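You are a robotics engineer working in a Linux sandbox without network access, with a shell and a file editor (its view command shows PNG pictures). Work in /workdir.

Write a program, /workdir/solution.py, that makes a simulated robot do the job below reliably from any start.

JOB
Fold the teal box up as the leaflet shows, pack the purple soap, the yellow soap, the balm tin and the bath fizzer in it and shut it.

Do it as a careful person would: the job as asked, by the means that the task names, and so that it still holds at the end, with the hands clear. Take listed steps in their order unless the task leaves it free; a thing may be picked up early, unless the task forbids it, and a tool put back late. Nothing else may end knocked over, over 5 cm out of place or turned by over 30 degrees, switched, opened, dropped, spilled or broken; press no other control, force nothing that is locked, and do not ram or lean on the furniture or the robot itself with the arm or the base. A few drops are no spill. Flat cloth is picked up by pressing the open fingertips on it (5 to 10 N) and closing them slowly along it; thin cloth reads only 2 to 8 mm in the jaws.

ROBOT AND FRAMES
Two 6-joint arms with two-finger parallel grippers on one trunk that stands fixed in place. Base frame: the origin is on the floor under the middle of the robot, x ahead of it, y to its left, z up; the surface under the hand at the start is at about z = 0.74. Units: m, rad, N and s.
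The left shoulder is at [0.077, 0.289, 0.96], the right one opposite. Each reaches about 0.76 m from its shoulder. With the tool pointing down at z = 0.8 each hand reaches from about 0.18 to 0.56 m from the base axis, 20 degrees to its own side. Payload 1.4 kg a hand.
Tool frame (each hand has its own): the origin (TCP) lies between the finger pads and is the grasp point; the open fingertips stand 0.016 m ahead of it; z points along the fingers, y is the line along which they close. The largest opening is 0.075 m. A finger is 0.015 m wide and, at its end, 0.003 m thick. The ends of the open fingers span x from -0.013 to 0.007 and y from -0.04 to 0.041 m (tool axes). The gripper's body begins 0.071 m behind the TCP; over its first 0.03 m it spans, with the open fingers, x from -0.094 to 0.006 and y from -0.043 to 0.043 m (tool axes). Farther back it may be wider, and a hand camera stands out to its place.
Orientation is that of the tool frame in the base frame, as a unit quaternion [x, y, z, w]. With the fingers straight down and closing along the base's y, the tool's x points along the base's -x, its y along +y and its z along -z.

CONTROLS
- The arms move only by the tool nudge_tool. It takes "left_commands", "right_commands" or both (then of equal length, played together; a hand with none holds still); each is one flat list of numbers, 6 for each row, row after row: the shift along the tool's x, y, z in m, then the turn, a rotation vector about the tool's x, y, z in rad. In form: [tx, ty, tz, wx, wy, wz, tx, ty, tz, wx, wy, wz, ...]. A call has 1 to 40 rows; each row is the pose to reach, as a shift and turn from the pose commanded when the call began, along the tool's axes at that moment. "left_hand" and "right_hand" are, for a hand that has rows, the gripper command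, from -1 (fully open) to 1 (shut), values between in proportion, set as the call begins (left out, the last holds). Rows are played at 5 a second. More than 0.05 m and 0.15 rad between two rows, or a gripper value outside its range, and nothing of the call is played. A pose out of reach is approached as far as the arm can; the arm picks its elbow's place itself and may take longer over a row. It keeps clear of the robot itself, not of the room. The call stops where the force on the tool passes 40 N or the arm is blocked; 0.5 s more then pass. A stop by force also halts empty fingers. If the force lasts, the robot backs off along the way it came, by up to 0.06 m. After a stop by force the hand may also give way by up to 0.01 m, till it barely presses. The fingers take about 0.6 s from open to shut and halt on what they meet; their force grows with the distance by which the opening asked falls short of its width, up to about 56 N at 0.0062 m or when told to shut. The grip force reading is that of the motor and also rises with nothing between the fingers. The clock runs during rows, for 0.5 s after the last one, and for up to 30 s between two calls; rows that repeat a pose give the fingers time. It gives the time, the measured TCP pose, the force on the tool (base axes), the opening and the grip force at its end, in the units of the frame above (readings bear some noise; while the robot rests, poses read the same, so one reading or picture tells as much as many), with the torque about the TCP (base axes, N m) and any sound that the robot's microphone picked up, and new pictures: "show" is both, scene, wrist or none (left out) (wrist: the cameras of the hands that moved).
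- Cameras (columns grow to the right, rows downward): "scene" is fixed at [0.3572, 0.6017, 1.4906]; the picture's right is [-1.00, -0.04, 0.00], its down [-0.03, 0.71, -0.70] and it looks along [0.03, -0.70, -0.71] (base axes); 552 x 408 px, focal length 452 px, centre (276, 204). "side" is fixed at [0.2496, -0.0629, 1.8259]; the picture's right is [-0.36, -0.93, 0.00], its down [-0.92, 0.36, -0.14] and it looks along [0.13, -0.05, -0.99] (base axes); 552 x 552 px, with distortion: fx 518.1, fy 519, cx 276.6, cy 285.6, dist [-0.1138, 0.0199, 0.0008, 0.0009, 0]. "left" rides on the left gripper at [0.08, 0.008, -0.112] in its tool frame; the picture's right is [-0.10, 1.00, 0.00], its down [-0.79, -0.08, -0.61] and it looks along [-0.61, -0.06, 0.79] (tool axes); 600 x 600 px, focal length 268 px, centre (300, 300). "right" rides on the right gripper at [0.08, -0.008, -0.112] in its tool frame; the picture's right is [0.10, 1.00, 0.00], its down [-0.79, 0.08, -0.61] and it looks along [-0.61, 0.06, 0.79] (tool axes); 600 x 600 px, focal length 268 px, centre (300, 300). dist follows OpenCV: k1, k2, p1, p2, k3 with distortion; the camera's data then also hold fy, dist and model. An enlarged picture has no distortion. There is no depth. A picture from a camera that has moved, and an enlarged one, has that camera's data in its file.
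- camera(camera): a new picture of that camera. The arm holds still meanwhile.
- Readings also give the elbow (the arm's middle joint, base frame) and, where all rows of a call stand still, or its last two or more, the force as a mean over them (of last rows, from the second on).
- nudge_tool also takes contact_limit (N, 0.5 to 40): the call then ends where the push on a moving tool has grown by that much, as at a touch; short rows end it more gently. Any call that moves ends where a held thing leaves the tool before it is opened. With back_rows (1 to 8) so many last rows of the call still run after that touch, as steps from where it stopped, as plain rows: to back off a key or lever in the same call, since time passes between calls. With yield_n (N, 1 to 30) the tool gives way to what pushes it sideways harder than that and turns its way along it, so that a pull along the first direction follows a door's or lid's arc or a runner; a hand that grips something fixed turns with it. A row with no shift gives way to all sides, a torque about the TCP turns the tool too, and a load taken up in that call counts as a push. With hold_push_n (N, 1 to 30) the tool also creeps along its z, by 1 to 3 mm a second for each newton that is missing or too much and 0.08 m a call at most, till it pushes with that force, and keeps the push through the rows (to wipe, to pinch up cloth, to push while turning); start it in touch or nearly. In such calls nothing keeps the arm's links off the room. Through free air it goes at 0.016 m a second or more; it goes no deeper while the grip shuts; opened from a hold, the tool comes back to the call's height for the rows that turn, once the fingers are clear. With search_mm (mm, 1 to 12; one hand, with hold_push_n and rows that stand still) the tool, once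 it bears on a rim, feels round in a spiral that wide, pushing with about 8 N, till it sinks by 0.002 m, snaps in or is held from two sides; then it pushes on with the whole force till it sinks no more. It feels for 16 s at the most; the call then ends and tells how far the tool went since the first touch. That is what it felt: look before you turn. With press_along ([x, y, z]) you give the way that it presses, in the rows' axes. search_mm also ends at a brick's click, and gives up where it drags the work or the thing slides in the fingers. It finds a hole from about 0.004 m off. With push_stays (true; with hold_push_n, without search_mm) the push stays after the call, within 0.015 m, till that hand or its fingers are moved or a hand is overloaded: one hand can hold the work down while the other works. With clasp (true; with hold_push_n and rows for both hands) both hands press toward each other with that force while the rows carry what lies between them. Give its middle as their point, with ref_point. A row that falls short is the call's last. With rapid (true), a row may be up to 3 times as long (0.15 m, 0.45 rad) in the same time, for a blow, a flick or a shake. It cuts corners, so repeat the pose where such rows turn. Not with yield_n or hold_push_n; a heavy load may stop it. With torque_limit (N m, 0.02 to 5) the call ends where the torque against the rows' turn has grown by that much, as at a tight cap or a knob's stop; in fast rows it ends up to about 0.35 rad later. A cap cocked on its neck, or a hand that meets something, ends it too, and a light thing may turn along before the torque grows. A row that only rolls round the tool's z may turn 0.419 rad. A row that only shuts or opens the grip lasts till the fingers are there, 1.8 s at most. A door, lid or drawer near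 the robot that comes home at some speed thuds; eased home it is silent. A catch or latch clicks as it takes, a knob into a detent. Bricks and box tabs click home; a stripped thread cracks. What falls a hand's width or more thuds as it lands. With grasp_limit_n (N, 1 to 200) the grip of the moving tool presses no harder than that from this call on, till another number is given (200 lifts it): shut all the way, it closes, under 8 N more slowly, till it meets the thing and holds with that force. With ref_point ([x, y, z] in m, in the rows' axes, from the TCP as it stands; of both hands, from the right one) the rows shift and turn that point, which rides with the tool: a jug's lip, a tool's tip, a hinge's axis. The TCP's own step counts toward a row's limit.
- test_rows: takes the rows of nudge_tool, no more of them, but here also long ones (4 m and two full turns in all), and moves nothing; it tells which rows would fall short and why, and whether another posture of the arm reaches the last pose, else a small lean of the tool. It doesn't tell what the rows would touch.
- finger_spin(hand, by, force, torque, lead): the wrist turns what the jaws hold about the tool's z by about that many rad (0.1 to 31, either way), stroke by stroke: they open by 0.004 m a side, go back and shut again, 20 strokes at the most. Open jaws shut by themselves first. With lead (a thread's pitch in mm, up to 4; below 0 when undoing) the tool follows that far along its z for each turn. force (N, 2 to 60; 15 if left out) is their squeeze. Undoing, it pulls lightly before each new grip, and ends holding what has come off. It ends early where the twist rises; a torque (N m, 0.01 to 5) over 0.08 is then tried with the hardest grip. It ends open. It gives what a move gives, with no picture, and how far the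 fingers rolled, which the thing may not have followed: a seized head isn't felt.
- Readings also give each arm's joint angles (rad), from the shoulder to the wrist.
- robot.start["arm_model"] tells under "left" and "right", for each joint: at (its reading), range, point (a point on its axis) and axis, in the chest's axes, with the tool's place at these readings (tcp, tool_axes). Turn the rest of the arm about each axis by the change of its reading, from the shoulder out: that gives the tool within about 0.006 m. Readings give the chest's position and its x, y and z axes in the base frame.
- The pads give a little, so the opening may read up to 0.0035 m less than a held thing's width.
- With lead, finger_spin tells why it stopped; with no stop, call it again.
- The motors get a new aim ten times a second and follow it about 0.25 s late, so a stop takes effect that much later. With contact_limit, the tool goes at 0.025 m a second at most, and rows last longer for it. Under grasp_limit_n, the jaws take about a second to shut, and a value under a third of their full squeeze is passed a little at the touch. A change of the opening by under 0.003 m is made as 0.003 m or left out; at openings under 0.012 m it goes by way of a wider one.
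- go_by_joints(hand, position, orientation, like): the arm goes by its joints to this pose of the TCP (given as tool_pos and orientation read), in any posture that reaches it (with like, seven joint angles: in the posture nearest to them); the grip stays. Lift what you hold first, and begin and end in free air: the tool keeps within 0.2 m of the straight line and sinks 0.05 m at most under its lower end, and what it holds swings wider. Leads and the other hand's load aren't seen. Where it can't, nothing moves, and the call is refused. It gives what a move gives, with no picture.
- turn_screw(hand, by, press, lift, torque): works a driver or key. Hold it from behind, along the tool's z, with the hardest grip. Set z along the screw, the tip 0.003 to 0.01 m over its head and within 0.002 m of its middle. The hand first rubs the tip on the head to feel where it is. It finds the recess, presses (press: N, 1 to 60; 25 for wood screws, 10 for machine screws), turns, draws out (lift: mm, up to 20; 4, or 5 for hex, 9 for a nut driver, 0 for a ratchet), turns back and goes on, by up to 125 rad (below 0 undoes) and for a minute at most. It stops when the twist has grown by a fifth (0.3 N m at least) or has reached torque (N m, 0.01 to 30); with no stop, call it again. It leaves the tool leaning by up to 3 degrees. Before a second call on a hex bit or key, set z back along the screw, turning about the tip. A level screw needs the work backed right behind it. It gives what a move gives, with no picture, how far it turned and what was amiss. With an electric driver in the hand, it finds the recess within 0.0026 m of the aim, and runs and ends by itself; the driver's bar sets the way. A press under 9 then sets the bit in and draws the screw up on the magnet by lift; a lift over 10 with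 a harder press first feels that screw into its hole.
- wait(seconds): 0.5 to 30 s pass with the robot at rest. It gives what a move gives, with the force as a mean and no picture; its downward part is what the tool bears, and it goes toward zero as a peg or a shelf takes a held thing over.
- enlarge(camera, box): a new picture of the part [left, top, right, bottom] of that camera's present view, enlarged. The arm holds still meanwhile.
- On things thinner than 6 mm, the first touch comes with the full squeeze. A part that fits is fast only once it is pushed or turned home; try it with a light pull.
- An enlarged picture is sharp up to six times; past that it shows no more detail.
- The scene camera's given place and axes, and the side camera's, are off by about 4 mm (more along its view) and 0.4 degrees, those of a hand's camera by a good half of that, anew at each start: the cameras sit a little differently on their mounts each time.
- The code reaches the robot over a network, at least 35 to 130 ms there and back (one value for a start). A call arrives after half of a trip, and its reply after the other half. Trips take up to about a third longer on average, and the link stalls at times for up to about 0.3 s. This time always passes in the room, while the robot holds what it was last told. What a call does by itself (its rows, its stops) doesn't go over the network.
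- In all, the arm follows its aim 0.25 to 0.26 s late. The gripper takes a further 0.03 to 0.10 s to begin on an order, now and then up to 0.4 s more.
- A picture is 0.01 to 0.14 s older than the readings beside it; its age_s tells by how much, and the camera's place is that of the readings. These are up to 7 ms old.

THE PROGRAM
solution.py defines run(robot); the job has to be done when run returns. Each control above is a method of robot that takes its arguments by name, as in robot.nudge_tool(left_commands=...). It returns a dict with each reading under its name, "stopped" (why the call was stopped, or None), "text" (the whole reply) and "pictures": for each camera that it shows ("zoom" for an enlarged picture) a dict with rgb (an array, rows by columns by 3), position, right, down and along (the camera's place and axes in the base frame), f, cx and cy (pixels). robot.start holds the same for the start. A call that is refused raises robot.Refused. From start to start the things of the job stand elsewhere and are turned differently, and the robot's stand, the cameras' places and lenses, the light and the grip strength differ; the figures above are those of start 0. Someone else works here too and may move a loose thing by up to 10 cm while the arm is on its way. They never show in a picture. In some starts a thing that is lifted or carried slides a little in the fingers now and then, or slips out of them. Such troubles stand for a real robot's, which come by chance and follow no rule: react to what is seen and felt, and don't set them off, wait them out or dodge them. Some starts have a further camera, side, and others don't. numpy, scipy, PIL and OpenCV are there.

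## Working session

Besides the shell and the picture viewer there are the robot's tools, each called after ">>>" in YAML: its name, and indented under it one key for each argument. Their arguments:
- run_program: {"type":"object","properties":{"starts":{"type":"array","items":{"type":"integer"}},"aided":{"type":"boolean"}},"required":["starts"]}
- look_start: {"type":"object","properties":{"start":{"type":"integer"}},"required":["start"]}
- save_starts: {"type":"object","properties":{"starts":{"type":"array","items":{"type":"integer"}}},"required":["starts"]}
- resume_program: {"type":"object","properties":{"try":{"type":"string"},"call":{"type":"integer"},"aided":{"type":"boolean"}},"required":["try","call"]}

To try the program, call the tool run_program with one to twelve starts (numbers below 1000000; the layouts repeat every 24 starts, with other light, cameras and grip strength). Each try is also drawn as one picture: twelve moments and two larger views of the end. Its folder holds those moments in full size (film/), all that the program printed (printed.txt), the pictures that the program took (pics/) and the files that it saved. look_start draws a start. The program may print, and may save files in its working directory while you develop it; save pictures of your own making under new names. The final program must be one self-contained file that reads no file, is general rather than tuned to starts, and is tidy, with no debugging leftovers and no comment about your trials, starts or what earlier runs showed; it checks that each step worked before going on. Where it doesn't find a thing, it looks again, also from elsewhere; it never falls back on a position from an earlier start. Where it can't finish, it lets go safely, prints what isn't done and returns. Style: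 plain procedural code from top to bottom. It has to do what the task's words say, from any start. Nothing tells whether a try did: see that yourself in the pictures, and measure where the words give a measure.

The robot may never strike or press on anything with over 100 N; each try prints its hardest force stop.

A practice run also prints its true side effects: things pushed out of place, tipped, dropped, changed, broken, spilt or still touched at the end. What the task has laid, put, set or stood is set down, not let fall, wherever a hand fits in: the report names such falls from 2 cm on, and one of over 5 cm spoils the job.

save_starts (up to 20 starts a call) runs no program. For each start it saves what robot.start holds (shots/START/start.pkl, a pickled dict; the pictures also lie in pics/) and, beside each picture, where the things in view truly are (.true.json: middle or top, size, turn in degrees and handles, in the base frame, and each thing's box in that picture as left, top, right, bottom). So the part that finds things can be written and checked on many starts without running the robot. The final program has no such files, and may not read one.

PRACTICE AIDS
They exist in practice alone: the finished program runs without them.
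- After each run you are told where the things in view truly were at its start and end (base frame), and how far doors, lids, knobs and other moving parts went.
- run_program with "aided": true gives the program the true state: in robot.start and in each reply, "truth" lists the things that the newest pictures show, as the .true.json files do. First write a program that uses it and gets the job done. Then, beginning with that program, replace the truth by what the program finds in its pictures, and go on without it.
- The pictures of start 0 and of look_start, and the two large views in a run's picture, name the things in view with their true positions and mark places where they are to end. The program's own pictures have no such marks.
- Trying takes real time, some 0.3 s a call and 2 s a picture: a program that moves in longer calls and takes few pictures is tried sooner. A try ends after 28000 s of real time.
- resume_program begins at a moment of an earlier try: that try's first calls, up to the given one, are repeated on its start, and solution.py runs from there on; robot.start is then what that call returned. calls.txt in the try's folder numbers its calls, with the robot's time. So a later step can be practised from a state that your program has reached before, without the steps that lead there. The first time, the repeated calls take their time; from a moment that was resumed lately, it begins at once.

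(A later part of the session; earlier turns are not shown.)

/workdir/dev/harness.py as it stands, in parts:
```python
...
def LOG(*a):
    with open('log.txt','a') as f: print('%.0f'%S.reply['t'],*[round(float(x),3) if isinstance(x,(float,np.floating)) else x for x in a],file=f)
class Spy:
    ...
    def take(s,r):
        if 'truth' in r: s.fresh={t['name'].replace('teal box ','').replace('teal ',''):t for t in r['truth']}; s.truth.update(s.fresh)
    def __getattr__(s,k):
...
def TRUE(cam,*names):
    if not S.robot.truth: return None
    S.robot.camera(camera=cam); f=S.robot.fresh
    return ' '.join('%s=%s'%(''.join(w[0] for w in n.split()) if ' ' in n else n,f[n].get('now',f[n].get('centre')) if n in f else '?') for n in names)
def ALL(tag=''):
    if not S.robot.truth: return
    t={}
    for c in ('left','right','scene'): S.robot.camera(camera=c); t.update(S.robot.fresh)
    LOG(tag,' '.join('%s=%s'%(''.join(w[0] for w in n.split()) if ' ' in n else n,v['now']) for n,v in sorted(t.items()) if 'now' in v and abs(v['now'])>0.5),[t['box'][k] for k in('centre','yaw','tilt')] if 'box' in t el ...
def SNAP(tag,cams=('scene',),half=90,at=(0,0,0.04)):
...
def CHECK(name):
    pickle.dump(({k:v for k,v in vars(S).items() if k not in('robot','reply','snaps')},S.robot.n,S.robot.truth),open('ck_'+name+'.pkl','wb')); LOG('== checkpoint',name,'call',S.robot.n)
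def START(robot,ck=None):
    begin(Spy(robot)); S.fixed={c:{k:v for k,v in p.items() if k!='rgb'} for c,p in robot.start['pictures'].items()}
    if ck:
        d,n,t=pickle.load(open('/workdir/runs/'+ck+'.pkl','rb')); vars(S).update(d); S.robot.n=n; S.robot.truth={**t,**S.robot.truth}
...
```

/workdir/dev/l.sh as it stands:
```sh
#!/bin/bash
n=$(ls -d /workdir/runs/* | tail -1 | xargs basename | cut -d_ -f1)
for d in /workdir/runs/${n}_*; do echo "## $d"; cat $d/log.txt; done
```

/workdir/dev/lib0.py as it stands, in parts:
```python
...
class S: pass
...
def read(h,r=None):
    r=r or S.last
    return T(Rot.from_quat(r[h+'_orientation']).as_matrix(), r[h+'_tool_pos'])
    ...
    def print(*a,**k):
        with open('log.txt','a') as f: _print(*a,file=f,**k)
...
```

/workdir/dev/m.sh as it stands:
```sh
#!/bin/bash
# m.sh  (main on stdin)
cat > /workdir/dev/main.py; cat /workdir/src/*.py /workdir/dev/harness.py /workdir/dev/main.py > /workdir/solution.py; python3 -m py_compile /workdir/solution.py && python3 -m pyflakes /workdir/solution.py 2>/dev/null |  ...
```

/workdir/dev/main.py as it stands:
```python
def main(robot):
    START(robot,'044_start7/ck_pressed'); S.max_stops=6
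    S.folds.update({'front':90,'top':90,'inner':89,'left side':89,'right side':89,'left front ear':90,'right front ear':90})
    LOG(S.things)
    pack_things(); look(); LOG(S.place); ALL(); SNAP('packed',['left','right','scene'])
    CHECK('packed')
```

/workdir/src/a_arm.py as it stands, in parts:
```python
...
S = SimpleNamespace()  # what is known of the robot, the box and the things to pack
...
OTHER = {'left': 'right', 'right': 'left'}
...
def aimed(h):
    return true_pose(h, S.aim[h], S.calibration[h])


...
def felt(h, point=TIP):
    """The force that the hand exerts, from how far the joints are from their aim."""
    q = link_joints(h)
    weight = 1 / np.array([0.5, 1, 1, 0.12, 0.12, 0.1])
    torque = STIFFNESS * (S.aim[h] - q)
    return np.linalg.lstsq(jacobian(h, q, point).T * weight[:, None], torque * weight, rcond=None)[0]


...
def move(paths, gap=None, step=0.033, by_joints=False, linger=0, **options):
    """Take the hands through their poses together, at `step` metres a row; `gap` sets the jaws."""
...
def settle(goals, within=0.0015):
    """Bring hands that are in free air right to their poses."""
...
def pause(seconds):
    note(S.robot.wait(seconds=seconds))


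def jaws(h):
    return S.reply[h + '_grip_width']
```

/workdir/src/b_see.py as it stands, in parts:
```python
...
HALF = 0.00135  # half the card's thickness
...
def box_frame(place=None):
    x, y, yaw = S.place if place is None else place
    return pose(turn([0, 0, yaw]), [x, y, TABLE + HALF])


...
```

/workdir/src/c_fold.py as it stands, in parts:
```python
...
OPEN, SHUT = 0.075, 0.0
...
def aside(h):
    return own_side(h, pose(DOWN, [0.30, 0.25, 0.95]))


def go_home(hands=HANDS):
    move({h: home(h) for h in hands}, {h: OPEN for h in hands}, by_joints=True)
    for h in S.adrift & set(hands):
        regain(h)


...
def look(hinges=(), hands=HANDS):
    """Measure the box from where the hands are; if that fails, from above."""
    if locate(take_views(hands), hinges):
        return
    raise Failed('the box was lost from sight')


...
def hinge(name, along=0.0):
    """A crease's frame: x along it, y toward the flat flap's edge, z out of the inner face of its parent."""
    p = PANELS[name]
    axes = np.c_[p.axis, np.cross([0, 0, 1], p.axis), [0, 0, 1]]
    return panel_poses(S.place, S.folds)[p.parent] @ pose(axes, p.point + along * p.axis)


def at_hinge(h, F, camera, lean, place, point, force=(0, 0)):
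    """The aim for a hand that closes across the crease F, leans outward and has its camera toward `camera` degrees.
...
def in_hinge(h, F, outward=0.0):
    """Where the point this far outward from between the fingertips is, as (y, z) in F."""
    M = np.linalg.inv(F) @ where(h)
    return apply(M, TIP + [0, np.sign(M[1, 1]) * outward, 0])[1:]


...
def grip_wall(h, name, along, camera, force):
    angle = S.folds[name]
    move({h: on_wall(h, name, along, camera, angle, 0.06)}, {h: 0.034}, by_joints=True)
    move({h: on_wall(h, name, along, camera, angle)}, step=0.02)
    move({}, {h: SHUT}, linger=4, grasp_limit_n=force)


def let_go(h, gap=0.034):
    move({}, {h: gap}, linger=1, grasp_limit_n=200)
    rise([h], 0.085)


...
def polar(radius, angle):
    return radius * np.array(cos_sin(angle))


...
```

View /tmp/s.png

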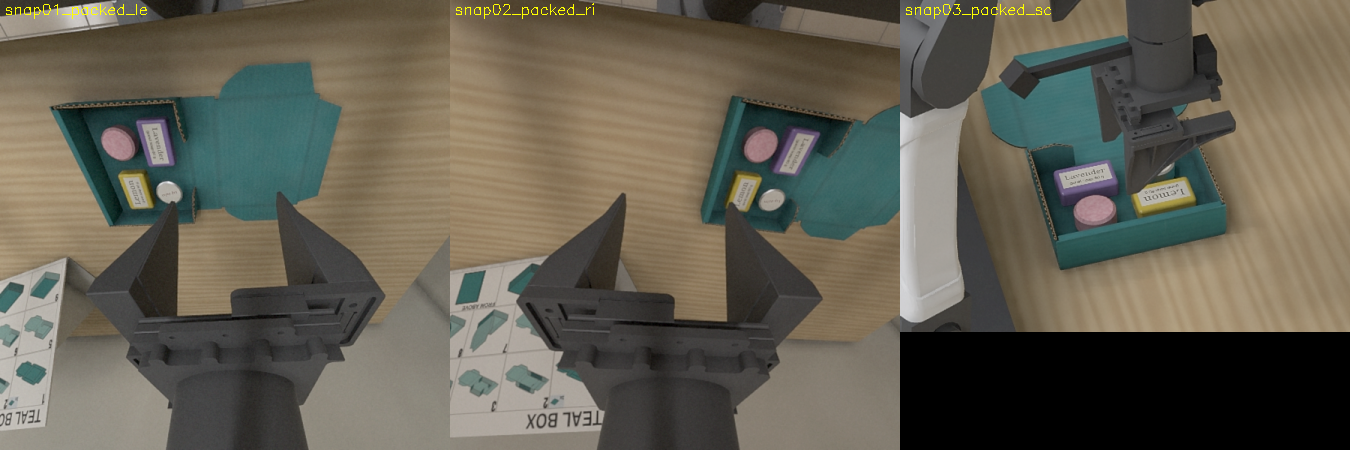

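```bash
cd /workdir; cat > src/e_lid.py <<'E'


# ---------------------------------------------------------------- the lid

def fold_flap(h, name, width, along, camera, last_gap, seconds):
    """Fold a flat flap with one hand: one fingertip holds the card down, the other rolls the flap up and over."""
    inside = 0.066 - width

    def astride(gap, roll, height=0.0, force=(0, 0), share=0.0):
        span = gap + 0.004
        place = np.array([-inside - 0.002, HALF + height]) + share * polar(span, roll)
        return at_hinge(h, hinge(name, along), camera, -roll, place, ((share - 0.5) * span, 0), force)

    def tell(tag):
        LOG(name, tag, jaws(h), S.reply[h + '_finger_force'], in_hinge(h, hinge(name, along), -jaws(h) / 2), felt(h).round(1), TRUE(h, TN.get(name, name), 'lid', 'back wall'))

    move({h: astride(OPEN, -2, 0.06), OTHER[h]: aside(OTHER[h])}, {h: OPEN}, by_joints=True)
    look([], [h])
    move({h: astride(OPEN, -2, 0.008)}, step=0.02)
    settle({h: astride(OPEN, -2, 0.008)})
    move({h: [astride(OPEN, -2, 0, (0, -n), 0.5) for n in (0, 8, 20)]}, step=0.01, linger=1)
    move({h: astride(0.066, -2, 0, (0, -20), 0.5)}, {h: last_gap}, linger=5, grasp_limit_n=16)
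    tell('shut')
    for roll in (2, 8, 14, 20, 27):
        move({h: astride(jaws(h), roll, 0, (-2, -24))}, step=0.006)
        tell(roll)
    move({h: astride(0.064, 4, 0, (0, -14))}, {h: 0.07}, step=0.012, linger=1)
    tell('back')
    move({h: astride(0.06, 4, 0, (0, -20))}, {h: last_gap}, linger=5, grasp_limit_n=9)
    tell('shut')
    for roll in (12, 20, 27, 27, 27):
        move({h: astride(jaws(h), roll, 0, (0, -20))}, step=0.008, linger=1)
        tell(roll)
    pause(seconds)
    tell('held')
    move({h: astride(0.06, 15, 0, (0, -10))}, {h: 0.06}, step=0.012, grasp_limit_n=200)
    move({h: [astride(0.06, 8, 0.003), astride(0.06, 5, 0.06)]}, step=0.02)
    tell('set')
    S.folds[name] = 88
    look([name], [h])
    LOG(S.folds[name], S.place)


TN = {'left wing': 'left lid wing', 'right wing': 'right lid wing', 'tuck': 'lid tuck'}
E
python3 - <<'E'
import json,glob
n=set()
for f in glob.glob('/workdir/shots/*/pics/*.true.json'):
    d=json.load(open(f))
    for t in d.get('things',d) if isinstance(d,dict) else d: n.add(t['name'])
print(n)
E
```

```text
{'purple soap', 'teal box left back ear', 'teal box right side', 'teal box inside', 'yellow soap', 'teal box left front ear', 'teal box', 'teal box right back ear', 'teal box left side', 'teal box inner wall', 'teal box right front ear', 'bath fizzer', 'teal box back wall', 'balm tin', 'teal box right lid wing', 'teal box wall top', 'teal box front wall', 'teal box lid', 'teal box left lid wing'}
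```

```bash
cd /workdir; python3 - <<'E'
s=open('dev/harness.py').read()
s=s.replace("s.fresh={t['name'].replace('teal box ','').replace('teal ',''):t for t in r['truth']}","s.fresh={('tuck' if 'tuck' in t['name'] else t['name'].replace('teal box ','').replace('teal ','').replace('lid wing','wing')):t for t in r['truth']}")
open('dev/harness.py','w').write(s)
s=open('src/e_lid.py').read()
s=s[:s.index("\n\nTN =")].replace("TN.get(name, name), 'lid', 'back wall'","name")
open('src/e_lid.py','w').write(s)
E
dev/m.sh <<'EOF'
def main(robot):
    START(robot,'045_start7/ck_packed'); S.max_stops=3
    fold_flap('left','tuck',0.035,0,180,0.02,8)
    fold_flap('left','right wing',0.034,-0.204,90,0.02,8)
    fold_flap('left','left wing',0.034,0.204,90,0.02,8)
    go_home(); ALL(); LOG(list(S.robot.truth)); SNAP('flaps',['left','scene'])
    CHECK('flaps')
EOF
```

```text
(no output)
```

>>> resume_program:
  try: "045_start7"
  call: 465
  aided: true

```text
start 7: the program ran to its end; ended at 681 s after 77 calls; force stops 0; side effects: none; picture: runs/046_start7/film.png
truly, at the start (base frame, m): teal box middle [0.338, -0.02, 0.741], turned -121.0 degrees; purple soap middle [0.295, 0.186, 0.751], turned -87.0 degrees; teal box inside top [0.339, -0.021, 0.743], turned -121.0 degrees; yellow soap middle [0.467, -0.314, 0.751], turned 113.0 degrees; balm tin middle [0.441, 0.221, 0.75], turned -100.0 degrees; bath fizzer middle [0.371, -0.275, 0.752], turned 64.0 degrees; teal box wall top middle [0.232, 0.043, 0.741], turned to -0.0 degrees (shut 90.0, open 0.0); teal box front wall middle [0.253, 0.031, 0.741], turned to -0.0 degrees (shut 90.0, open 0.0); teal box inner wall middle [0.211, 0.056, 0.741], turned to 0.0 degrees (shut 90.0,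 open 0.0); teal box left front ear middle [0.31, 0.128, 0.741], turned to -0.0 degrees (shut 90.0, open 0.0); teal box left side middle [0.396, 0.077, 0.741], turned to 0.0 degrees (shut 90.0, open 0.0); teal box right front ear middle [0.193, -0.065, 0.741], turned to -0.0 degrees (shut 90.0, open 0.0); teal box right side middle [0.279, -0.117, 0.741], turned to 0.0 degrees (shut 90.0, open 0.0); teal box right back ear middle [0.363, -0.167, 0.741], turned to 0.0 degrees (shut 90.0, open 0.0); teal box back wall middle [0.422, -0.071, 0.741], turned to -0.0 degrees (shut 90.0, open 0.0); teal box left back ear middle [0.479, 0.026, 0.741], turned to 0.0 degrees (shut 90.0, open 0.0)
truly, at the end (base frame, m): teal box middle [0.329, -0.009, 0.741], turned 1.0 degrees; purple soap middle [0.292, 0.027, 0.754], turned 1.0 degrees; teal box inside top [0.329, -0.008, 0.743], turned 1.0 degrees; yellow soap middle [0.368, -0.025, 0.754], turned -179.0 degrees; balm tin middle [0.373, 0.03, 0.753], turned -79.0 degrees; bath fizzer middle [0.289, -0.028, 0.755], turned 59.0 degrees; teal box left lid wing middle [0.224, 0.184, 0.742], turned to 0.1 degrees (shut 90.0, open 0.0); teal box lid middle [0.327, 0.182, 0.741], turned to -0.0 degrees (shut 90.0, open 0.0); teal box lid flap middle [0.326, 0.269, 0.748], turned to 22.3 degrees (shut 90.0, open 0.0); teal box left back ear middle [0.261, 0.065, 0.763], turned to 85.2 degrees (shut 90.0, open 0.0); teal box back wall middle [0.328, 0.089, 0.741], turned to 0.0 degrees (shut 90.0, open 0.0); teal box right lid wing middle [0.43, 0.186, 0.746], turned to 17.0 degrees (shut 90.0, open 0.0); teal box left side middle [0.238, -0.01, 0.763], turned to 89.1 degrees (shut 90.0, open 0.0); teal box right back ear middle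 [0.396, 0.067, 0.763], turned to 85.2 degrees (shut 90.0, open 0.0); teal box wall top middle [0.33, -0.083, 0.785], turned to 90.6 degrees (shut 90.0, open 0.0); teal box front wall middle [0.33, -0.086, 0.763], turned to 89.3 degrees (shut 90.0, open 0.0)
truly, parts that move: teal box wall top turns from 90 (shut) to 0 (open) degrees: -0 at the start, -0 to 90.6 on the way, 90.6 at the end; teal box front wall turns from 90 (shut) to 0 (open) degrees: -0 at the start, -0 to 89.3 on the way, 89.3 at the end; teal box inner wall turns from 90 (shut) to 0 (open) degrees: 0 at the start, 0 to 88.4 on the way, 88.4 at the end; teal box left front ear turns from 90 (shut) to 0 (open) degrees: -0 at the start, -0 to 89.5 on the way, 89.5 at the end; teal box left side turns from 90 (shut) to 0 (open) degrees: 0 at the start, 0 to 89.2 on the way, 89.1 at the end; teal box right front ear turns from 90 (shut) to 0 (open) degrees: -0 at the start, -0 to -0 on the way, -0 at the end; teal box right side turns from 90 (shut) to 0 (open) degrees: 0 at the start, 0 to 89.2 on the way, 89.1 at the end; teal box right back ear turns from 90 (shut) to 0 (open) degrees: 0 at the start, 0 to 87.4 on the way, 85.2 at the end
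```

```bash
cd /workdir; dev/l.sh
```

```text
## /workdir/runs/046_start7
597 tuck shut 0.065 11.3 [-0.0273 -0.0013] [ -0.2  -0.  -18.1] tuck=?
599 tuck 2 0.065 9.2 [-0.027  -0.0014] [ -0.1   1.5 -21. ] tuck=?
600 tuck 8 0.064 12.4 [-0.0278 -0.0009] [  0.4   1.3 -20.7] tuck=?
602 tuck 14 0.062 11.6 [-0.0289 -0.0007] [  0.4   0.9 -19.9] tuck=?
604 tuck 20 0.057 8.4 [-0.0267  0.0002] [  0.4   0.5 -20.8] tuck=?
606 tuck 27 0.029 0.0 [-0.0163  0.0002] [ -0.1  -1.1 -18.4] tuck=?
608 tuck back 0.069 0.1 [-0.0156 -0.0006] [ -0.4  -1.1 -12.6] tuck=?
610 tuck shut 0.045 11.6 [-0.0128 -0.0008] [ -0.2   1.3 -16.8] tuck=?
613 tuck 12 0.041 9.4 [-0.0121 -0.0003] [ -0.3  -1.1 -16.5] tuck=?
615 tuck 20 0.031 13.3 [-0.0082  0.0005] [ -0.7  -2.4 -15.2] tuck=?
617 tuck 27 0.031 12.8 [-0.0095  0.0008] [ -0.9  -4.1 -15.1] tuck=?
618 tuck 27 0.031 13.2 [-0.0095  0.0008] [ -0.9  -4.1 -15.1] tuck=?
619 tuck 27 0.031 13.0 [-0.0095  0.0008] [ -0.9  -4.1 -15.1] tuck=?
628 tuck held 0.031 12.8 [-0.0095  0.0009] [ -0.9  -4.1 -15.1] tuck=?
631 tuck set 0.06 0.2 [-0.0299  0.0605] [-0.1 -0.3  0.8] tuck=?
631 21.92 [ 0.3321 -0.007   1.5118]
643 right wing shut 0.066 17.5 [-0.034  -0.0006] [ -0.2   0.4 -18.8] rw=0.2
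645 right wing 2 0.065 15.5 [-0.0364 -0.0018] [  0.6   0.5 -21.8] rw=8.7
646 right wing 8 0.064 10.3 [-0.0366 -0.0022] [  0.1   0.5 -21. ] rw=19.8
648 right wing 14 0.061 10.5 [-0.037  -0.0021] [ -0.6   0.6 -20.6] rw=31.9
650 right wing 20 0.043 0.1 [-0.0319 -0.0025] [ -2.    0.8 -19.1] rw=15.8
652 right wing 27 0.02 0.2 [-0.031 -0.003] [ -4.1   0.6 -17.4] rw=15.8
655 right wing back 0.07 0.2 [-0.0247  0.0004] [  0.1   0.  -12.4] rw=15.8
657 right wing shut 0.052 7.7 [-0.0226 -0.0002] [  1.3   0.1 -17.5] rw=20.0
659 right wing 12 0.048 5.1 [-0.0224 -0.0006] [ -0.5   0.1 -16.1] rw=33.4
661 right wing 20 0.041 5.6 [-0.0227 -0.0017] [ -3.2  -0.1 -12.7] rw=37.8
662 right wing 27 0.021 0.0 [-0.0249 -0.0017] [ -4.5   0.4 -11.7] rw=17.0
664 right wing 27 0.021 0.2 [-0.0268 -0.0025] [ -6.3  -0.2 -10.8] rw=17.0
665 right wing 27 0.021 0.1 [-0.0268 -0.0025] [ -6.3  -0.2 -10.8] rw=17.0
674 right wing held 0.021 0.0 [-0.0269 -0.0025] [ -6.2  -0.2 -10.9] rw=17.0
678 right wing set 0.06 0.1 [-0.0327  0.0606] [-0.6 -0.1  0.9] rw=17.0
678 13.264 [ 0.3302 -0.013   1.5684]
680 !!STOP 542 None ["oached as far as the arm can: row 3 (row 3: the arm would meet the robot's body; short by 0.018 m and 0.0 rad)"]
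681 Traceback (most recent call last):
  File "solution.py", line 1293, in run
    try: main(robot)
         ~~~~^^^^^^^
  File "solution.py", line 1309, in main
    fold_flap('left','left wing',0.034,0.204,90,0.02,8)
    ~~~~~~~~~^^^^^^^^^^^^^^^^^^^^^^^^^^^^^^^^^^^^^^^^^^
  File "solution.py", line 1223, in fold_flap
    move({h: astride(OPEN, -2, 0.008)}, step=0.02)
    ~~~~^^^^^^^^^^^^^^^^^^^^^^^^^^^^^^^^^^^^^^^^^^
  File "solution.py", line 217, in move
    play_rows({h: r + r[-1:] * linger for h, r in rows.items()}, gap, options)
    ~~~~~~~~~^^^^^^^^^^^^^^^^^^^^^^^^^^^^^^^^^^^^^^^^^^^^^^^^^^^^^^^^^^^^^^^^^
  File "solution.py", line 1304, in play_rows
    _play(rows, gap, options)
    ~~~~~^^^^^^^^^^^^^^^^^^^^
  File "solution.py", line 199, in play_rows
    raise Failed('a move was cut short')
<run_path>.Failed: a move was cut short
```

```bash
cd /workdir; sed -i "s/'tuck' if 'tuck' in t\['name'\]/'tuck' if 'flap' in t['name']/" dev/harness.py; cat > src/e_lid.py <<'E'


# ---------------------------------------------------------------- the lid

def fold_flap(h, name, width, along, camera, last_gap, seconds):
    """Fold a flat flap with one hand: one fingertip holds the card down, the other rolls the flap up and over."""
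    inside = 0.066 - width

    def astride(gap, roll, height=0.0, force=(0, 0), share=0.0):
        span = gap + 0.004
        place = np.array([-inside - 0.002, HALF + height]) + share * polar(span, roll)
        return at_hinge(h, hinge(name, along), camera, -roll, place, ((share - 0.5) * span, 0), force)

    def tell(tag):
        LOG(name, tag, jaws(h), S.reply[h + '_finger_force'], in_hinge(h, hinge(name, along), -jaws(h) / 2), felt(h).round(1), TRUE(h, name))

    def take_edge(squeeze):
        move({h: astride(OPEN, -2, 0.06), OTHER[h]: aside(OTHER[h])}, {h: OPEN}, by_joints=True, grasp_limit_n=200)
        look([name], [h])
        LOG(S.place, S.folds[name])
        move({h: astride(OPEN, -2, 0.008)}, step=0.02)
        settle({h: astride(OPEN, -2, 0.008)})
        move({h: [astride(OPEN, -2, 0, (0, -n), 0.5) for n in (0, 8, 22)]}, step=0.01, linger=1)
        move({h: astride(0.066, -2, 0, (0, -22), 0.5)}, {h: 0.052}, linger=4, grasp_limit_n=squeeze)
        tell('shut')

    take_edge(16)
    for roll in (2, 8, 15):
        move({h: astride(jaws(h), roll, 0, (-2, -24))}, step=0.006)
        tell(roll)
    move({h: astride(0.066, 6, 0, (0, -8))}, step=0.012)
    move({h: astride(0.07, 2, 0.002)}, {h: OPEN}, step=0.012, grasp_limit_n=200)
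    S.folds[name] = 14
    take_edge(11)
    for roll in (6, 13, 20, 26):
        move({h: astride(jaws(h), roll, 0, (0, -24))}, step=0.006)
        tell(roll)
    for gap in (0.043, 0.034, 0.026, last_gap):
        move({h: astride(gap, 26, 0, (0, -24))}, {h: gap}, step=0.008, linger=1)
        tell(gap)
    pause(seconds)
    tell('held')
    move({h: astride(0.06, 15, 0, (0, -10))}, {h: 0.06}, step=0.012, grasp_limit_n=200)
    move({h: [astride(0.06, 8, 0.003), astride(0.06, 5, 0.06)]}, step=0.02)
    tell('set')
    S.folds[name] = 88
    look([name], [h])
    LOG(S.folds[name], S.place)
E
dev/m.sh <<'EOF'
def main(robot):
    START(robot,'045_start7/ck_packed'); S.max_stops=3
    start=S.place.copy(); goal=np.array([0.378,0.0,np.pi/2])
    grip_wall('right','front',0,180,15)
    grip = np.linalg.inv(box_frame()) @ aimed('right')
    move({'right':[box_frame(start+t*(goal-start))@grip for t in (0.5,1)]},step=0.02,linger=1)
    for n in S.things: S.things[n]=S.things[n]+(goal-start)
    S.place=goal; let_go('right',0.024); go_home(); look(); LOG(S.place); CHECK('out')
    fold_flap('left','tuck',0.035,0,180,0.02,8)
    fold_flap('left','right wing',0.034,-0.204,90,0.02,8)
    fold_flap('left','left wing',0.034,0.204,90,0.02,8)
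    go_home(); ALL(); SNAP('flaps',['left','scene'])
    CHECK('flaps')
EOF
```

```text
(no output)
```

>>> resume_program:
  try: "045_start7"
  call: 465
  aided: true

```text
start 7: the program ran to its end; ended at 763 s after 151 calls; force stops 0; side effects: none; picture: runs/047_start7/film.png
truly, at the start (base frame, m): teal box middle [0.338, -0.02, 0.741], turned -121.0 degrees; purple soap middle [0.295, 0.186, 0.751], turned -87.0 degrees; teal box inside top [0.339, -0.021, 0.743], turned -121.0 degrees; yellow soap middle [0.467, -0.314, 0.751], turned 113.0 degrees; balm tin middle [0.441, 0.221, 0.75], turned -100.0 degrees; bath fizzer middle [0.371, -0.275, 0.752], turned 64.0 degrees; teal box wall top middle [0.232, 0.043, 0.741], turned to -0.0 degrees (shut 90.0, open 0.0); teal box front wall middle [0.253, 0.031, 0.741], turned to -0.0 degrees (shut 90.0, open 0.0); teal box inner wall middle [0.211, 0.056, 0.741], turned to 0.0 degrees (shut 90.0, open 0.0); teal box left front ear middle [0.31, 0.128, 0.741], turned to -0.0 degrees (shut 90.0, open 0.0); teal box left side middle [0.396, 0.077, 0.741], turned to 0.0 degrees (shut 90.0, open 0.0); teal box right front ear middle [0.193, -0.065, 0.741], turned to -0.0 degrees (shut 90.0, open 0.0); teal box right side middle [0.279, -0.117, 0.741], turned to 0.0 degrees (shut 90.0, open 0.0); teal box right back ear middle [0.363, -0.167, 0.741], turned to 0.0 degrees (shut 90.0, open 0.0); teal box back wall middle [0.422, -0.071, 0.741], turned to -0.0 degrees (shut 90.0, open 0.0); teal box left back ear middle [0.479, 0.026, 0.741], turned to 0.0 degrees (shut 90.0, open 0.0)
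truly, at the end (base frame, m): teal box middle [0.365, -0.012, 0.741], turned 6.0 degrees; purple soap middle [0.326, 0.02, 0.754], turned 6.0 degrees; teal box inside top [0.365, -0.011, 0.743], turned 6.0 degrees; yellow soap middle [0.406, -0.026, 0.754], turned -174.0 degrees; balm tin middle [0.407, 0.028, 0.753], turned -73.0 degrees; bath fizzer middle [0.328, -0.036, 0.755], turned 63.0 degrees; teal box wall top middle [0.372, -0.085, 0.785], turned to 89.3 degrees (shut 90.0, open 0.0); teal box front wall middle [0.373, -0.089, 0.763], turned to 89.3 degrees (shut 90.0, open 0.0); teal box left back ear middle [0.291, 0.056, 0.763], turned to 85.2 degrees (shut 90.0, open 0.0); teal box inner wall middle [0.372, -0.082, 0.763], turned to 89.8 degrees (shut 90.0, open 0.0); teal box left lid wing middle [0.245, 0.171, 0.748], turned to 23.3 degrees (shut 90.0, open 0.0); teal box lid middle [0.347, 0.178, 0.741], turned to -0.0 degrees (shut 90.0, open 0.0); teal box left side middle [0.274, -0.021, 0.763], turned to 89.1 degrees (shut 90.0, open 0.0); teal box back wall middle [0.356, 0.086, 0.741], turned to 0.0 degrees (shut 90.0, open 0.0); teal box right back ear middle [0.425, 0.069, 0.763], turned to 85.2 degrees (shut 90.0, open 0.0); teal box lid flap middle [0.338, 0.265, 0.749], turned to 25.0 degrees (shut 90.0, open 0.0)
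truly, parts that move: teal box wall top turns from 90 (shut) to 0 (open) degrees: -0 at the start, -0 to 90.6 on the way, 89.3 at the end; teal box front wall turns from 90 (shut) to 0 (open) degrees: -0 at the start, -0 to 89.4 on the way, 89.3 at the end; teal box inner wall turns from 90 (shut) to 0 (open) degrees: 0 at the start, 0 to 90 on the way, 89.8 at the end; teal box left front ear turns from 90 (shut) to 0 (open) degrees: -0 at the start, -0 to 89.5 on the way, 89.5 at the end; teal box left side turns from 90 (shut) to 0 (open) degrees: 0 at the start, 0 to 89.2 on the way, 89.1 at the end; teal box right front ear turns from 90 (shut) to 0 (open) degrees: -0 at the start, -0 to -0 on the way, -0 at the end; teal box right side turns from 90 (shut) to 0 (open) degrees: 0 at the start, 0 to 89.2 on the way, 89.1 at the end; teal box right back ear turns from 90 (shut) to 0 (open) degrees: 0 at the start, 0 to 85.2 on the way, 85.2 at the end
```

```bash
cd /workdir; dev/l.sh
```

```text
## /workdir/runs/047_start7
601 [ 0.3731 -0.0055  1.5796]
601 == checkpoint out call 474
604 [ 0.3711 -0.0067  1.5801] 2.794
611 tuck shut 0.067 11.8 [-0.0284 -0.0014] [ -0.4   0.1 -20.3] tuck=-0.0
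613 tuck 2 0.066 9.9 [-0.0282 -0.0014] [ -0.1   1.7 -21.9] tuck=7.2
614 tuck 8 0.065 12.6 [-0.029  -0.0012] [  0.1   1.5 -20.7] tuck=19.3
617 tuck 15 0.062 11.8 [-0.0286 -0.0002] [  0.3   1.  -20.8] tuck=34.0
621 [ 0.3715 -0.0076  1.5803] 12.733
628 tuck shut 0.071 6.5 [-0.0294 -0.0016] [ -0.4  -0.1 -20.2] tuck=13.4
631 tuck 6 0.063 6.8 [-0.0276 -0.0014] [  0.1   4.2 -20.8] tuck=28.2
633 tuck 13 0.055 9.6 [-0.0239 -0.0007] [  0.1   2.7 -20.1] tuck=42.9
635 tuck 20 0.05 0.1 [-0.0231 -0.0003] [  0.2   1.3 -19.5] tuck=52.5
636 tuck 26 0.052 0.0 [-0.0245  0.    ] [  0.2   0.5 -20.2] tuck=25.0
638 tuck 0.043 0.044 0.1 [-0.0239  0.0003] [  0.2   0.2 -20.4] tuck=25.0
639 tuck 0.034 0.032 0.0 [-0.0239  0.0002] [  0.2   0.  -20.4] tuck=25.0
641 tuck 0.026 0.026 0.0 [-0.0236  0.0003] [ -0.1  -0.3 -21.1] tuck=25.0
642 tuck 0.02 0.018 0.0 [-0.0235  0.0003] [ -0.1  -0.4 -21.2] tuck=25.0
651 tuck held 0.02 0.0 [-0.0237  0.0004] [ -0.1  -0.5 -21.4] tuck=25.0
655 tuck set 0.06 0.0 [-0.0308  0.0615] [-0. -0.  0.] tuck=25.1
655 24.693 [ 0.3716 -0.0086  1.5772]
659 [ 0.3736 -0.008   1.5786] 2.691
665 right wing shut 0.066 11.1 [-0.0361 -0.0018] [ -0.4   0.5 -20.1] rw=0.4
666 right wing 2 0.065 9.4 [-0.0364 -0.0021] [  0.6   0.6 -21.4] rw=8.2
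668 right wing 8 0.064 12.3 [-0.0368 -0.0025] [  0.1   0.6 -20.8] rw=19.8
670 right wing 15 0.061 10.9 [-0.0373 -0.0025] [ -0.5   0.6 -20.7] rw=33.4
675 [ 0.3726 -0.0082  1.5808] 6.436
683 right wing shut 0.062 16.1 [-0.0328 -0.0011] [ -0.4   0.6 -20.1] rw=10.7
685 right wing 6 0.061 7.0 [-0.0323 -0.0012] [  2.1   0.6 -21.6] rw=26.8
686 right wing 13 0.056 10.0 [-0.0323 -0.002 ] [  1.4   0.6 -20.4] rw=38.3
688 right wing 20 0.051 0.2 [-0.0326 -0.0023] [  0.3   0.4 -19.4] rw=48.8
690 right wing 26 0.051 0.1 [-0.0332 -0.003 ] [ -1.5   0.1 -17.9] rw=51.6
691 right wing 0.043 0.044 5.1 [-0.0297 -0.0027] [ -3.3  -0.1 -17. ] rw=46.1
692 right wing 0.034 0.041 6.5 [-0.0282 -0.0028] [ -4.5  -0.5 -15.9] rw=43.8
693 right wing 0.026 0.031 6.4 [-0.0246 -0.0023] [ -6.3  -0.6 -14.8] rw=35.7
695 right wing 0.02 0.029 15.3 [-0.0237 -0.0015] [ -6.8  -0.8 -14.5] rw=36.5
704 right wing held 0.029 14.5 [-0.0236 -0.0015] [ -7.   -0.8 -14.5] rw=36.5
708 right wing set 0.06 0.1 [-0.0315  0.0616] [-0.2 -0.1  0.7] rw=23.4
708 21.465 [ 0.3669 -0.0158  1.6492]
710 [ 0.364  -0.0159  1.6502] -0.588
717 left wing shut 0.064 13.1 [-0.0288 -0.0002] [ -0.2   0.9 -21.3] lw=0.0
719 left wing 2 0.063 10.2 [-0.0286 -0.0005] [ -1.1   0.5 -23.6] lw=9.0
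721 left wing 8 0.063 13.6 [-0.0292 -0.0001] [ -1.    0.3 -22.4] lw=20.4
723 left wing 15 0.061 11.9 [-0.0299  0.0002] [ -0.7   0.3 -22.2] lw=33.6
727 [ 0.3642 -0.0158  1.6499] 9.183
734 left wing shut 0.063 7.2 [-0.0279 -0.0003] [ -0.2   0.6 -21.1] lw=10.3
737 left wing 6 0.059 7.3 [-0.0262 -0.0001] [ -3.1  -0.1 -22.5] lw=27.2
738 left wing 13 0.054 10.0 [-0.0233  0.0001] [ -2.5   0.1 -21.9] lw=39.9
740 left wing 20 0.052 0.0 [-0.024   0.0003] [ -1.8   0.2 -21.9] lw=50.4
742 left wing 26 0.051 0.1 [-0.0242  0.0004] [ -1.4   0.3 -21.5] lw=23.3
743 left wing 0.043 0.044 0.0 [-0.0241  0.0003] [ -1.    0.3 -21.9] lw=23.3
744 left wing 0.034 0.035 0.1 [-0.0237  0.0004] [ -0.6   0.4 -21.8] lw=23.3
745 left wing 0.026 0.027 0.1 [-0.0232  0.0004] [ -0.3   0.5 -21.5] lw=23.3
746 left wing 0.02 0.019 0.0 [-0.0234  0.0003] [  0.    0.4 -21.7] lw=23.3
755 left wing held 0.019 0.1 [-0.0234  0.0003] [  0.    0.4 -21.7] lw=23.3
759 left wing set 0.059 0.1 [-0.0321  0.0616] [ 0.  -0.   0.2] lw=23.3
759 23.26 [ 0.3628 -0.0151  1.6553]
763  fw=89.3 iw=89.8 lbe=85.2 ls=89.1 lw=23.3 rbe=85.2 tuck=25.0 wt=89.3 [[0.365, -0.012, 0.741], 6.0, 0]
763 == checkpoint flaps call 616
```

```bash
cd /workdir; python3 - <<'E'
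s=open('src/e_lid.py').read()
s=s.replace("{h: 0.052}, linger=4","{h: last_gap}, linger=4")
s=s.replace('''    for roll in (6, 13, 20, 26):
        move({h: astride(jaws(h), roll, 0, (0, -24))}, step=0.006)
        tell(roll)
    for gap in (0.043, 0.034, 0.026, last_gap):
        move({h: astride(gap, 26, 0, (0, -24))}, {h: gap}, step=0.008, linger=1)
        tell(gap)
''','''    for roll in (6, 12, 17, 22, 26, 26, 26):
        move({h: astride(jaws(h), roll, 0, (0, -24))}, step=0.006)
        tell(roll)
''')
s=s.replace("        LOG(S.place, S.folds[name])\n","").replace("        tell(roll)\n    move({h: astride(0.066, 6","    tell(roll)\n    move({h: astride(0.066, 6")
open('src/e_lid.py','w').write(s)
E
dev/m.sh <<'EOF'
def main(robot):
    START(robot,'047_start7/ck_out'); S.max_stops=3
    fold_flap('left','tuck',0.035,0,180,0.02,8)
    fold_flap('left','right wing',0.034,-0.204,90,0.02,8)
    fold_flap('left','left wing',0.034,0.204,90,0.02,8)
    go_home(); ALL(); SNAP('flaps',['left','scene'])
    CHECK('flaps')
EOF
```

```text
(no output)
```

>>> resume_program:
  try: "047_start7"
  call: 474
  aided: true

```text
start 7: the program ran to its end; ended at 760 s after 128 calls; force stops 0; side effects: none; picture: runs/048_start7/film.png
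truly, at the start (base frame, m): teal box middle [0.338, -0.02, 0.741], turned -121.0 degrees; purple soap middle [0.295, 0.186, 0.751], turned -87.0 degrees; teal box inside top [0.339, -0.021, 0.743], turned -121.0 degrees; yellow soap middle [0.467, -0.314, 0.751], turned 113.0 degrees; balm tin middle [0.441, 0.221, 0.75], turned -100.0 degrees; bath fizzer middle [0.371, -0.275, 0.752], turned 64.0 degrees; teal box wall top middle [0.232, 0.043, 0.741], turned to -0.0 degrees (shut 90.0, open 0.0); teal box front wall middle [0.253, 0.031, 0.741], turned to -0.0 degrees (shut 90.0, open 0.0); teal box inner wall middle [0.211, 0.056, 0.741], turned to 0.0 degrees (shut 90.0, open 0.0); teal box left front ear middle [0.31, 0.128, 0.741], turned to -0.0 degrees (shut 90.0, open 0.0); teal box left side middle [0.396, 0.077, 0.741], turned to 0.0 degrees (shut 90.0, open 0.0); teal box right front ear middle [0.193, -0.065, 0.741], turned to -0.0 degrees (shut 90.0, open 0.0); teal box right side middle [0.279, -0.117, 0.741], turned to 0.0 degrees (shut 90.0, open 0.0); teal box right back ear middle [0.363, -0.167, 0.741], turned to 0.0 degrees (shut 90.0, open 0.0); teal box back wall middle [0.422, -0.071, 0.741], turned to -0.0 degrees (shut 90.0, open 0.0); teal box left back ear middle [0.479, 0.026, 0.741], turned to 0.0 degrees (shut 90.0, open 0.0)
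truly, at the end (base frame, m): teal box middle [0.371, -0.037, 0.741], turned 3.0 degrees; purple soap middle [0.332, 0.003, 0.754], turned 3.0 degrees; teal box inside top [0.371, -0.035, 0.743], turned 3.0 degrees; yellow soap middle [0.411, -0.048, 0.754], turned -177.0 degrees; balm tin middle [0.413, 0.01, 0.753], turned -76.0 degrees; bath fizzer middle [0.332, -0.054, 0.755], turned 60.0 degrees; teal box wall top middle [0.375, -0.11, 0.785], turned to 89.3 degrees (shut 90.0, open 0.0); teal box front wall middle [0.375, -0.114, 0.763], turned to 89.3 degrees (shut 90.0, open 0.0); teal box inner wall middle [0.375, -0.106, 0.763], turned to 89.8 degrees (shut 90.0, open 0.0); teal box left lid wing middle [0.26, 0.152, 0.747], turned to 20.9 degrees (shut 90.0, open 0.0); teal box left side middle [0.28, -0.041, 0.763], turned to 89.1 degrees (shut 90.0, open 0.0); teal box left back ear middle [0.3, 0.035, 0.763], turned to 85.0 degrees (shut 90.0, open 0.0); teal box lid middle [0.362, 0.154, 0.742], turned to 0.0 degrees (shut 90.0, open 0.0); teal box lid flap middle [0.358, 0.241, 0.749], turned to 26.5 degrees (shut 90.0, open 0.0); teal box back wall middle [0.367, 0.061, 0.741], turned to -0.0 degrees (shut 90.0, open 0.0); teal box right back ear middle [0.435, 0.042, 0.763], turned to 85.2 degrees (shut 90.0, open 0.0)
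truly, parts that move: teal box wall top turns from 90 (shut) to 0 (open) degrees: -0 at the start, -0 to 90.6 on the way, 89.3 at the end; teal box front wall turns from 90 (shut) to 0 (open) degrees: -0 at the start, -0 to 89.4 on the way, 89.3 at the end; teal box inner wall turns from 90 (shut) to 0 (open) degrees: 0 at the start, 0 to 90 on the way, 89.8 at the end; teal box left front ear turns from 90 (shut) to 0 (open) degrees: -0 at the start, -0 to 89.5 on the way, 89.5 at the end; teal box left side turns from 90 (shut) to 0 (open) degrees: 0 at the start, 0 to 89.2 on the way, 89.1 at the end; teal box right front ear turns from 90 (shut) to 0 (open) degrees: -0 at the start, -0 to -0 on the way, -0 at the end; teal box right side turns from 90 (shut) to 0 (open) degrees: 0 at the start, 0 to 89.2 on the way, 89.1 at the end; teal box right back ear turns from 90 (shut) to 0 (open) degrees: 0 at the start, 0 to 85.2 on the way, 85.2 at the end
```

```bash
cd /workdir; dev/l.sh
```

```text
## /workdir/runs/048_start7
609 tuck shut 0.066 16.2 [-0.0272 -0.0017] [ -0.3   0.  -20.2] tuck=0.0
615 tuck 15 0.063 13.0 [-0.0289 -0.0003] [  0.5   1.1 -20.5] tuck=33.9
627 tuck shut 0.073 6.7 [-0.031  -0.0016] [ -0.4   0.  -20.2] tuck=12.3
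630 tuck 6 0.065 9.3 [-0.0299 -0.0013] [  0.1   4.7 -20.7] tuck=25.1
632 tuck 12 0.06 12.4 [-0.0288 -0.0005] [  0.2   3.4 -20.5] tuck=38.9
633 tuck 17 0.054 8.7 [-0.0269 -0.0002] [  0.2   2.6 -20.4] tuck=48.4
635 tuck 22 0.049 8.3 [-0.0241 -0.    ] [  0.1   1.5 -20.3] tuck=56.4
637 tuck 26 0.035 4.6 [-0.0154  0.0008] [ -0.3   0.  -19.8] tuck=50.1
638 tuck 26 0.031 7.3 [-0.0123  0.0009] [ -0.5  -2.1 -19. ] tuck=47.0
639 tuck 26 0.031 6.8 [-0.0123  0.001 ] [ -0.4  -2.5 -19.4] tuck=47.3
648 tuck held 0.031 7.6 [-0.0123  0.001 ] [ -0.4  -2.5 -19.4] tuck=47.3
651 tuck set 0.06 0.0 [-0.0301  0.0626] [-0.1 -0.1 -0.5] tuck=26.5
651 26.417 [ 0.3721 -0.0321  1.5822]
661 right wing shut 0.066 15.7 [-0.0361 -0.0013] [ -0.3   0.6 -20.5] rw=0.5
666 right wing 15 0.062 11.1 [-0.0376 -0.0022] [ -0.4   0.8 -20.6] rw=33.6
679 right wing shut 0.064 13.1 [-0.0348 -0.0013] [ -0.4   0.6 -19.9] rw=10.9
682 right wing 6 0.06 9.3 [-0.0315 -0.0008] [  2.3   0.7 -21.3] rw=26.9
684 right wing 12 0.055 9.5 [-0.0309 -0.0018] [  1.1   0.6 -20.3] rw=38.0
686 right wing 17 0.045 8.0 [-0.0265 -0.0018] [ -0.4   0.4 -18.9] rw=40.3
688 right wing 22 0.032 1.1 [-0.0212 -0.0018] [ -3.4   0.1 -16.6] rw=36.9
689 right wing 26 0.032 12.2 [-0.0216 -0.0024] [ -6.2  -0.5 -14.6] rw=41.4
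690 right wing 26 0.032 12.1 [-0.0216 -0.0024] [ -6.2  -0.6 -14.5] rw=41.4
691 right wing 26 0.032 12.4 [-0.0216 -0.0024] [ -6.2  -0.6 -14.5] rw=41.4
700 right wing held 0.032 12.8 [-0.0216 -0.0024] [ -6.2  -0.6 -14.5] rw=41.4
704 right wing set 0.059 0.1 [-0.032   0.0625] [-0.2 -0.1 -0. ] rw=19.3
704 14.693 [ 0.369  -0.0383  1.6519]
713 left wing shut 0.064 16.5 [-0.0288 -0.0001] [ -0.    0.8 -21.5] lw=0.1
718 left wing 15 0.06 13.4 [-0.0298  0.0004] [ -0.7   0.3 -22.5] lw=33.7
730 left wing shut 0.064 14.8 [-0.0291 -0.    ] [ -0.    0.8 -21.3] lw=9.8
732 left wing 6 0.062 6.5 [-0.0289 -0.0002] [ -3.1   0.2 -23.2] lw=26.9
734 left wing 12 0.054 10.3 [-0.0239  0.0002] [ -2.6   0.3 -22.2] lw=36.4
736 left wing 17 0.048 9.2 [-0.0212  0.0004] [ -1.7   0.7 -21.8] lw=43.6
739 left wing 22 0.032 8.6 [-0.0118  0.0008] [ -0.4   0.9 -20.2] lw=38.5
740 left wing 26 0.032 8.7 [-0.0125  0.0005] [  0.9   1.2 -20.4] lw=43.1
741 left wing 26 0.032 9.1 [-0.0125  0.0005] [  0.9   1.3 -20.4] lw=43.1
742 left wing 26 0.032 9.6 [-0.0125  0.0005] [  0.9   1.3 -20.4] lw=43.1
751 left wing held 0.032 8.9 [-0.0125  0.0005] [  0.9   1.3 -20.4] lw=43.1
755 left wing set 0.06 0.1 [-0.0303  0.0619] [-0.   0.3  0. ] lw=20.9
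755 21.986 [ 0.3686 -0.0397  1.6067]
759  fw=89.3 iw=89.8 lbe=85.0 ls=89.1 lw=20.9 rbe=85.2 tuck=26.5 wt=89.3 [[0.371, -0.037, 0.741], 3.0, 0]
759 == checkpoint flaps call 602
```

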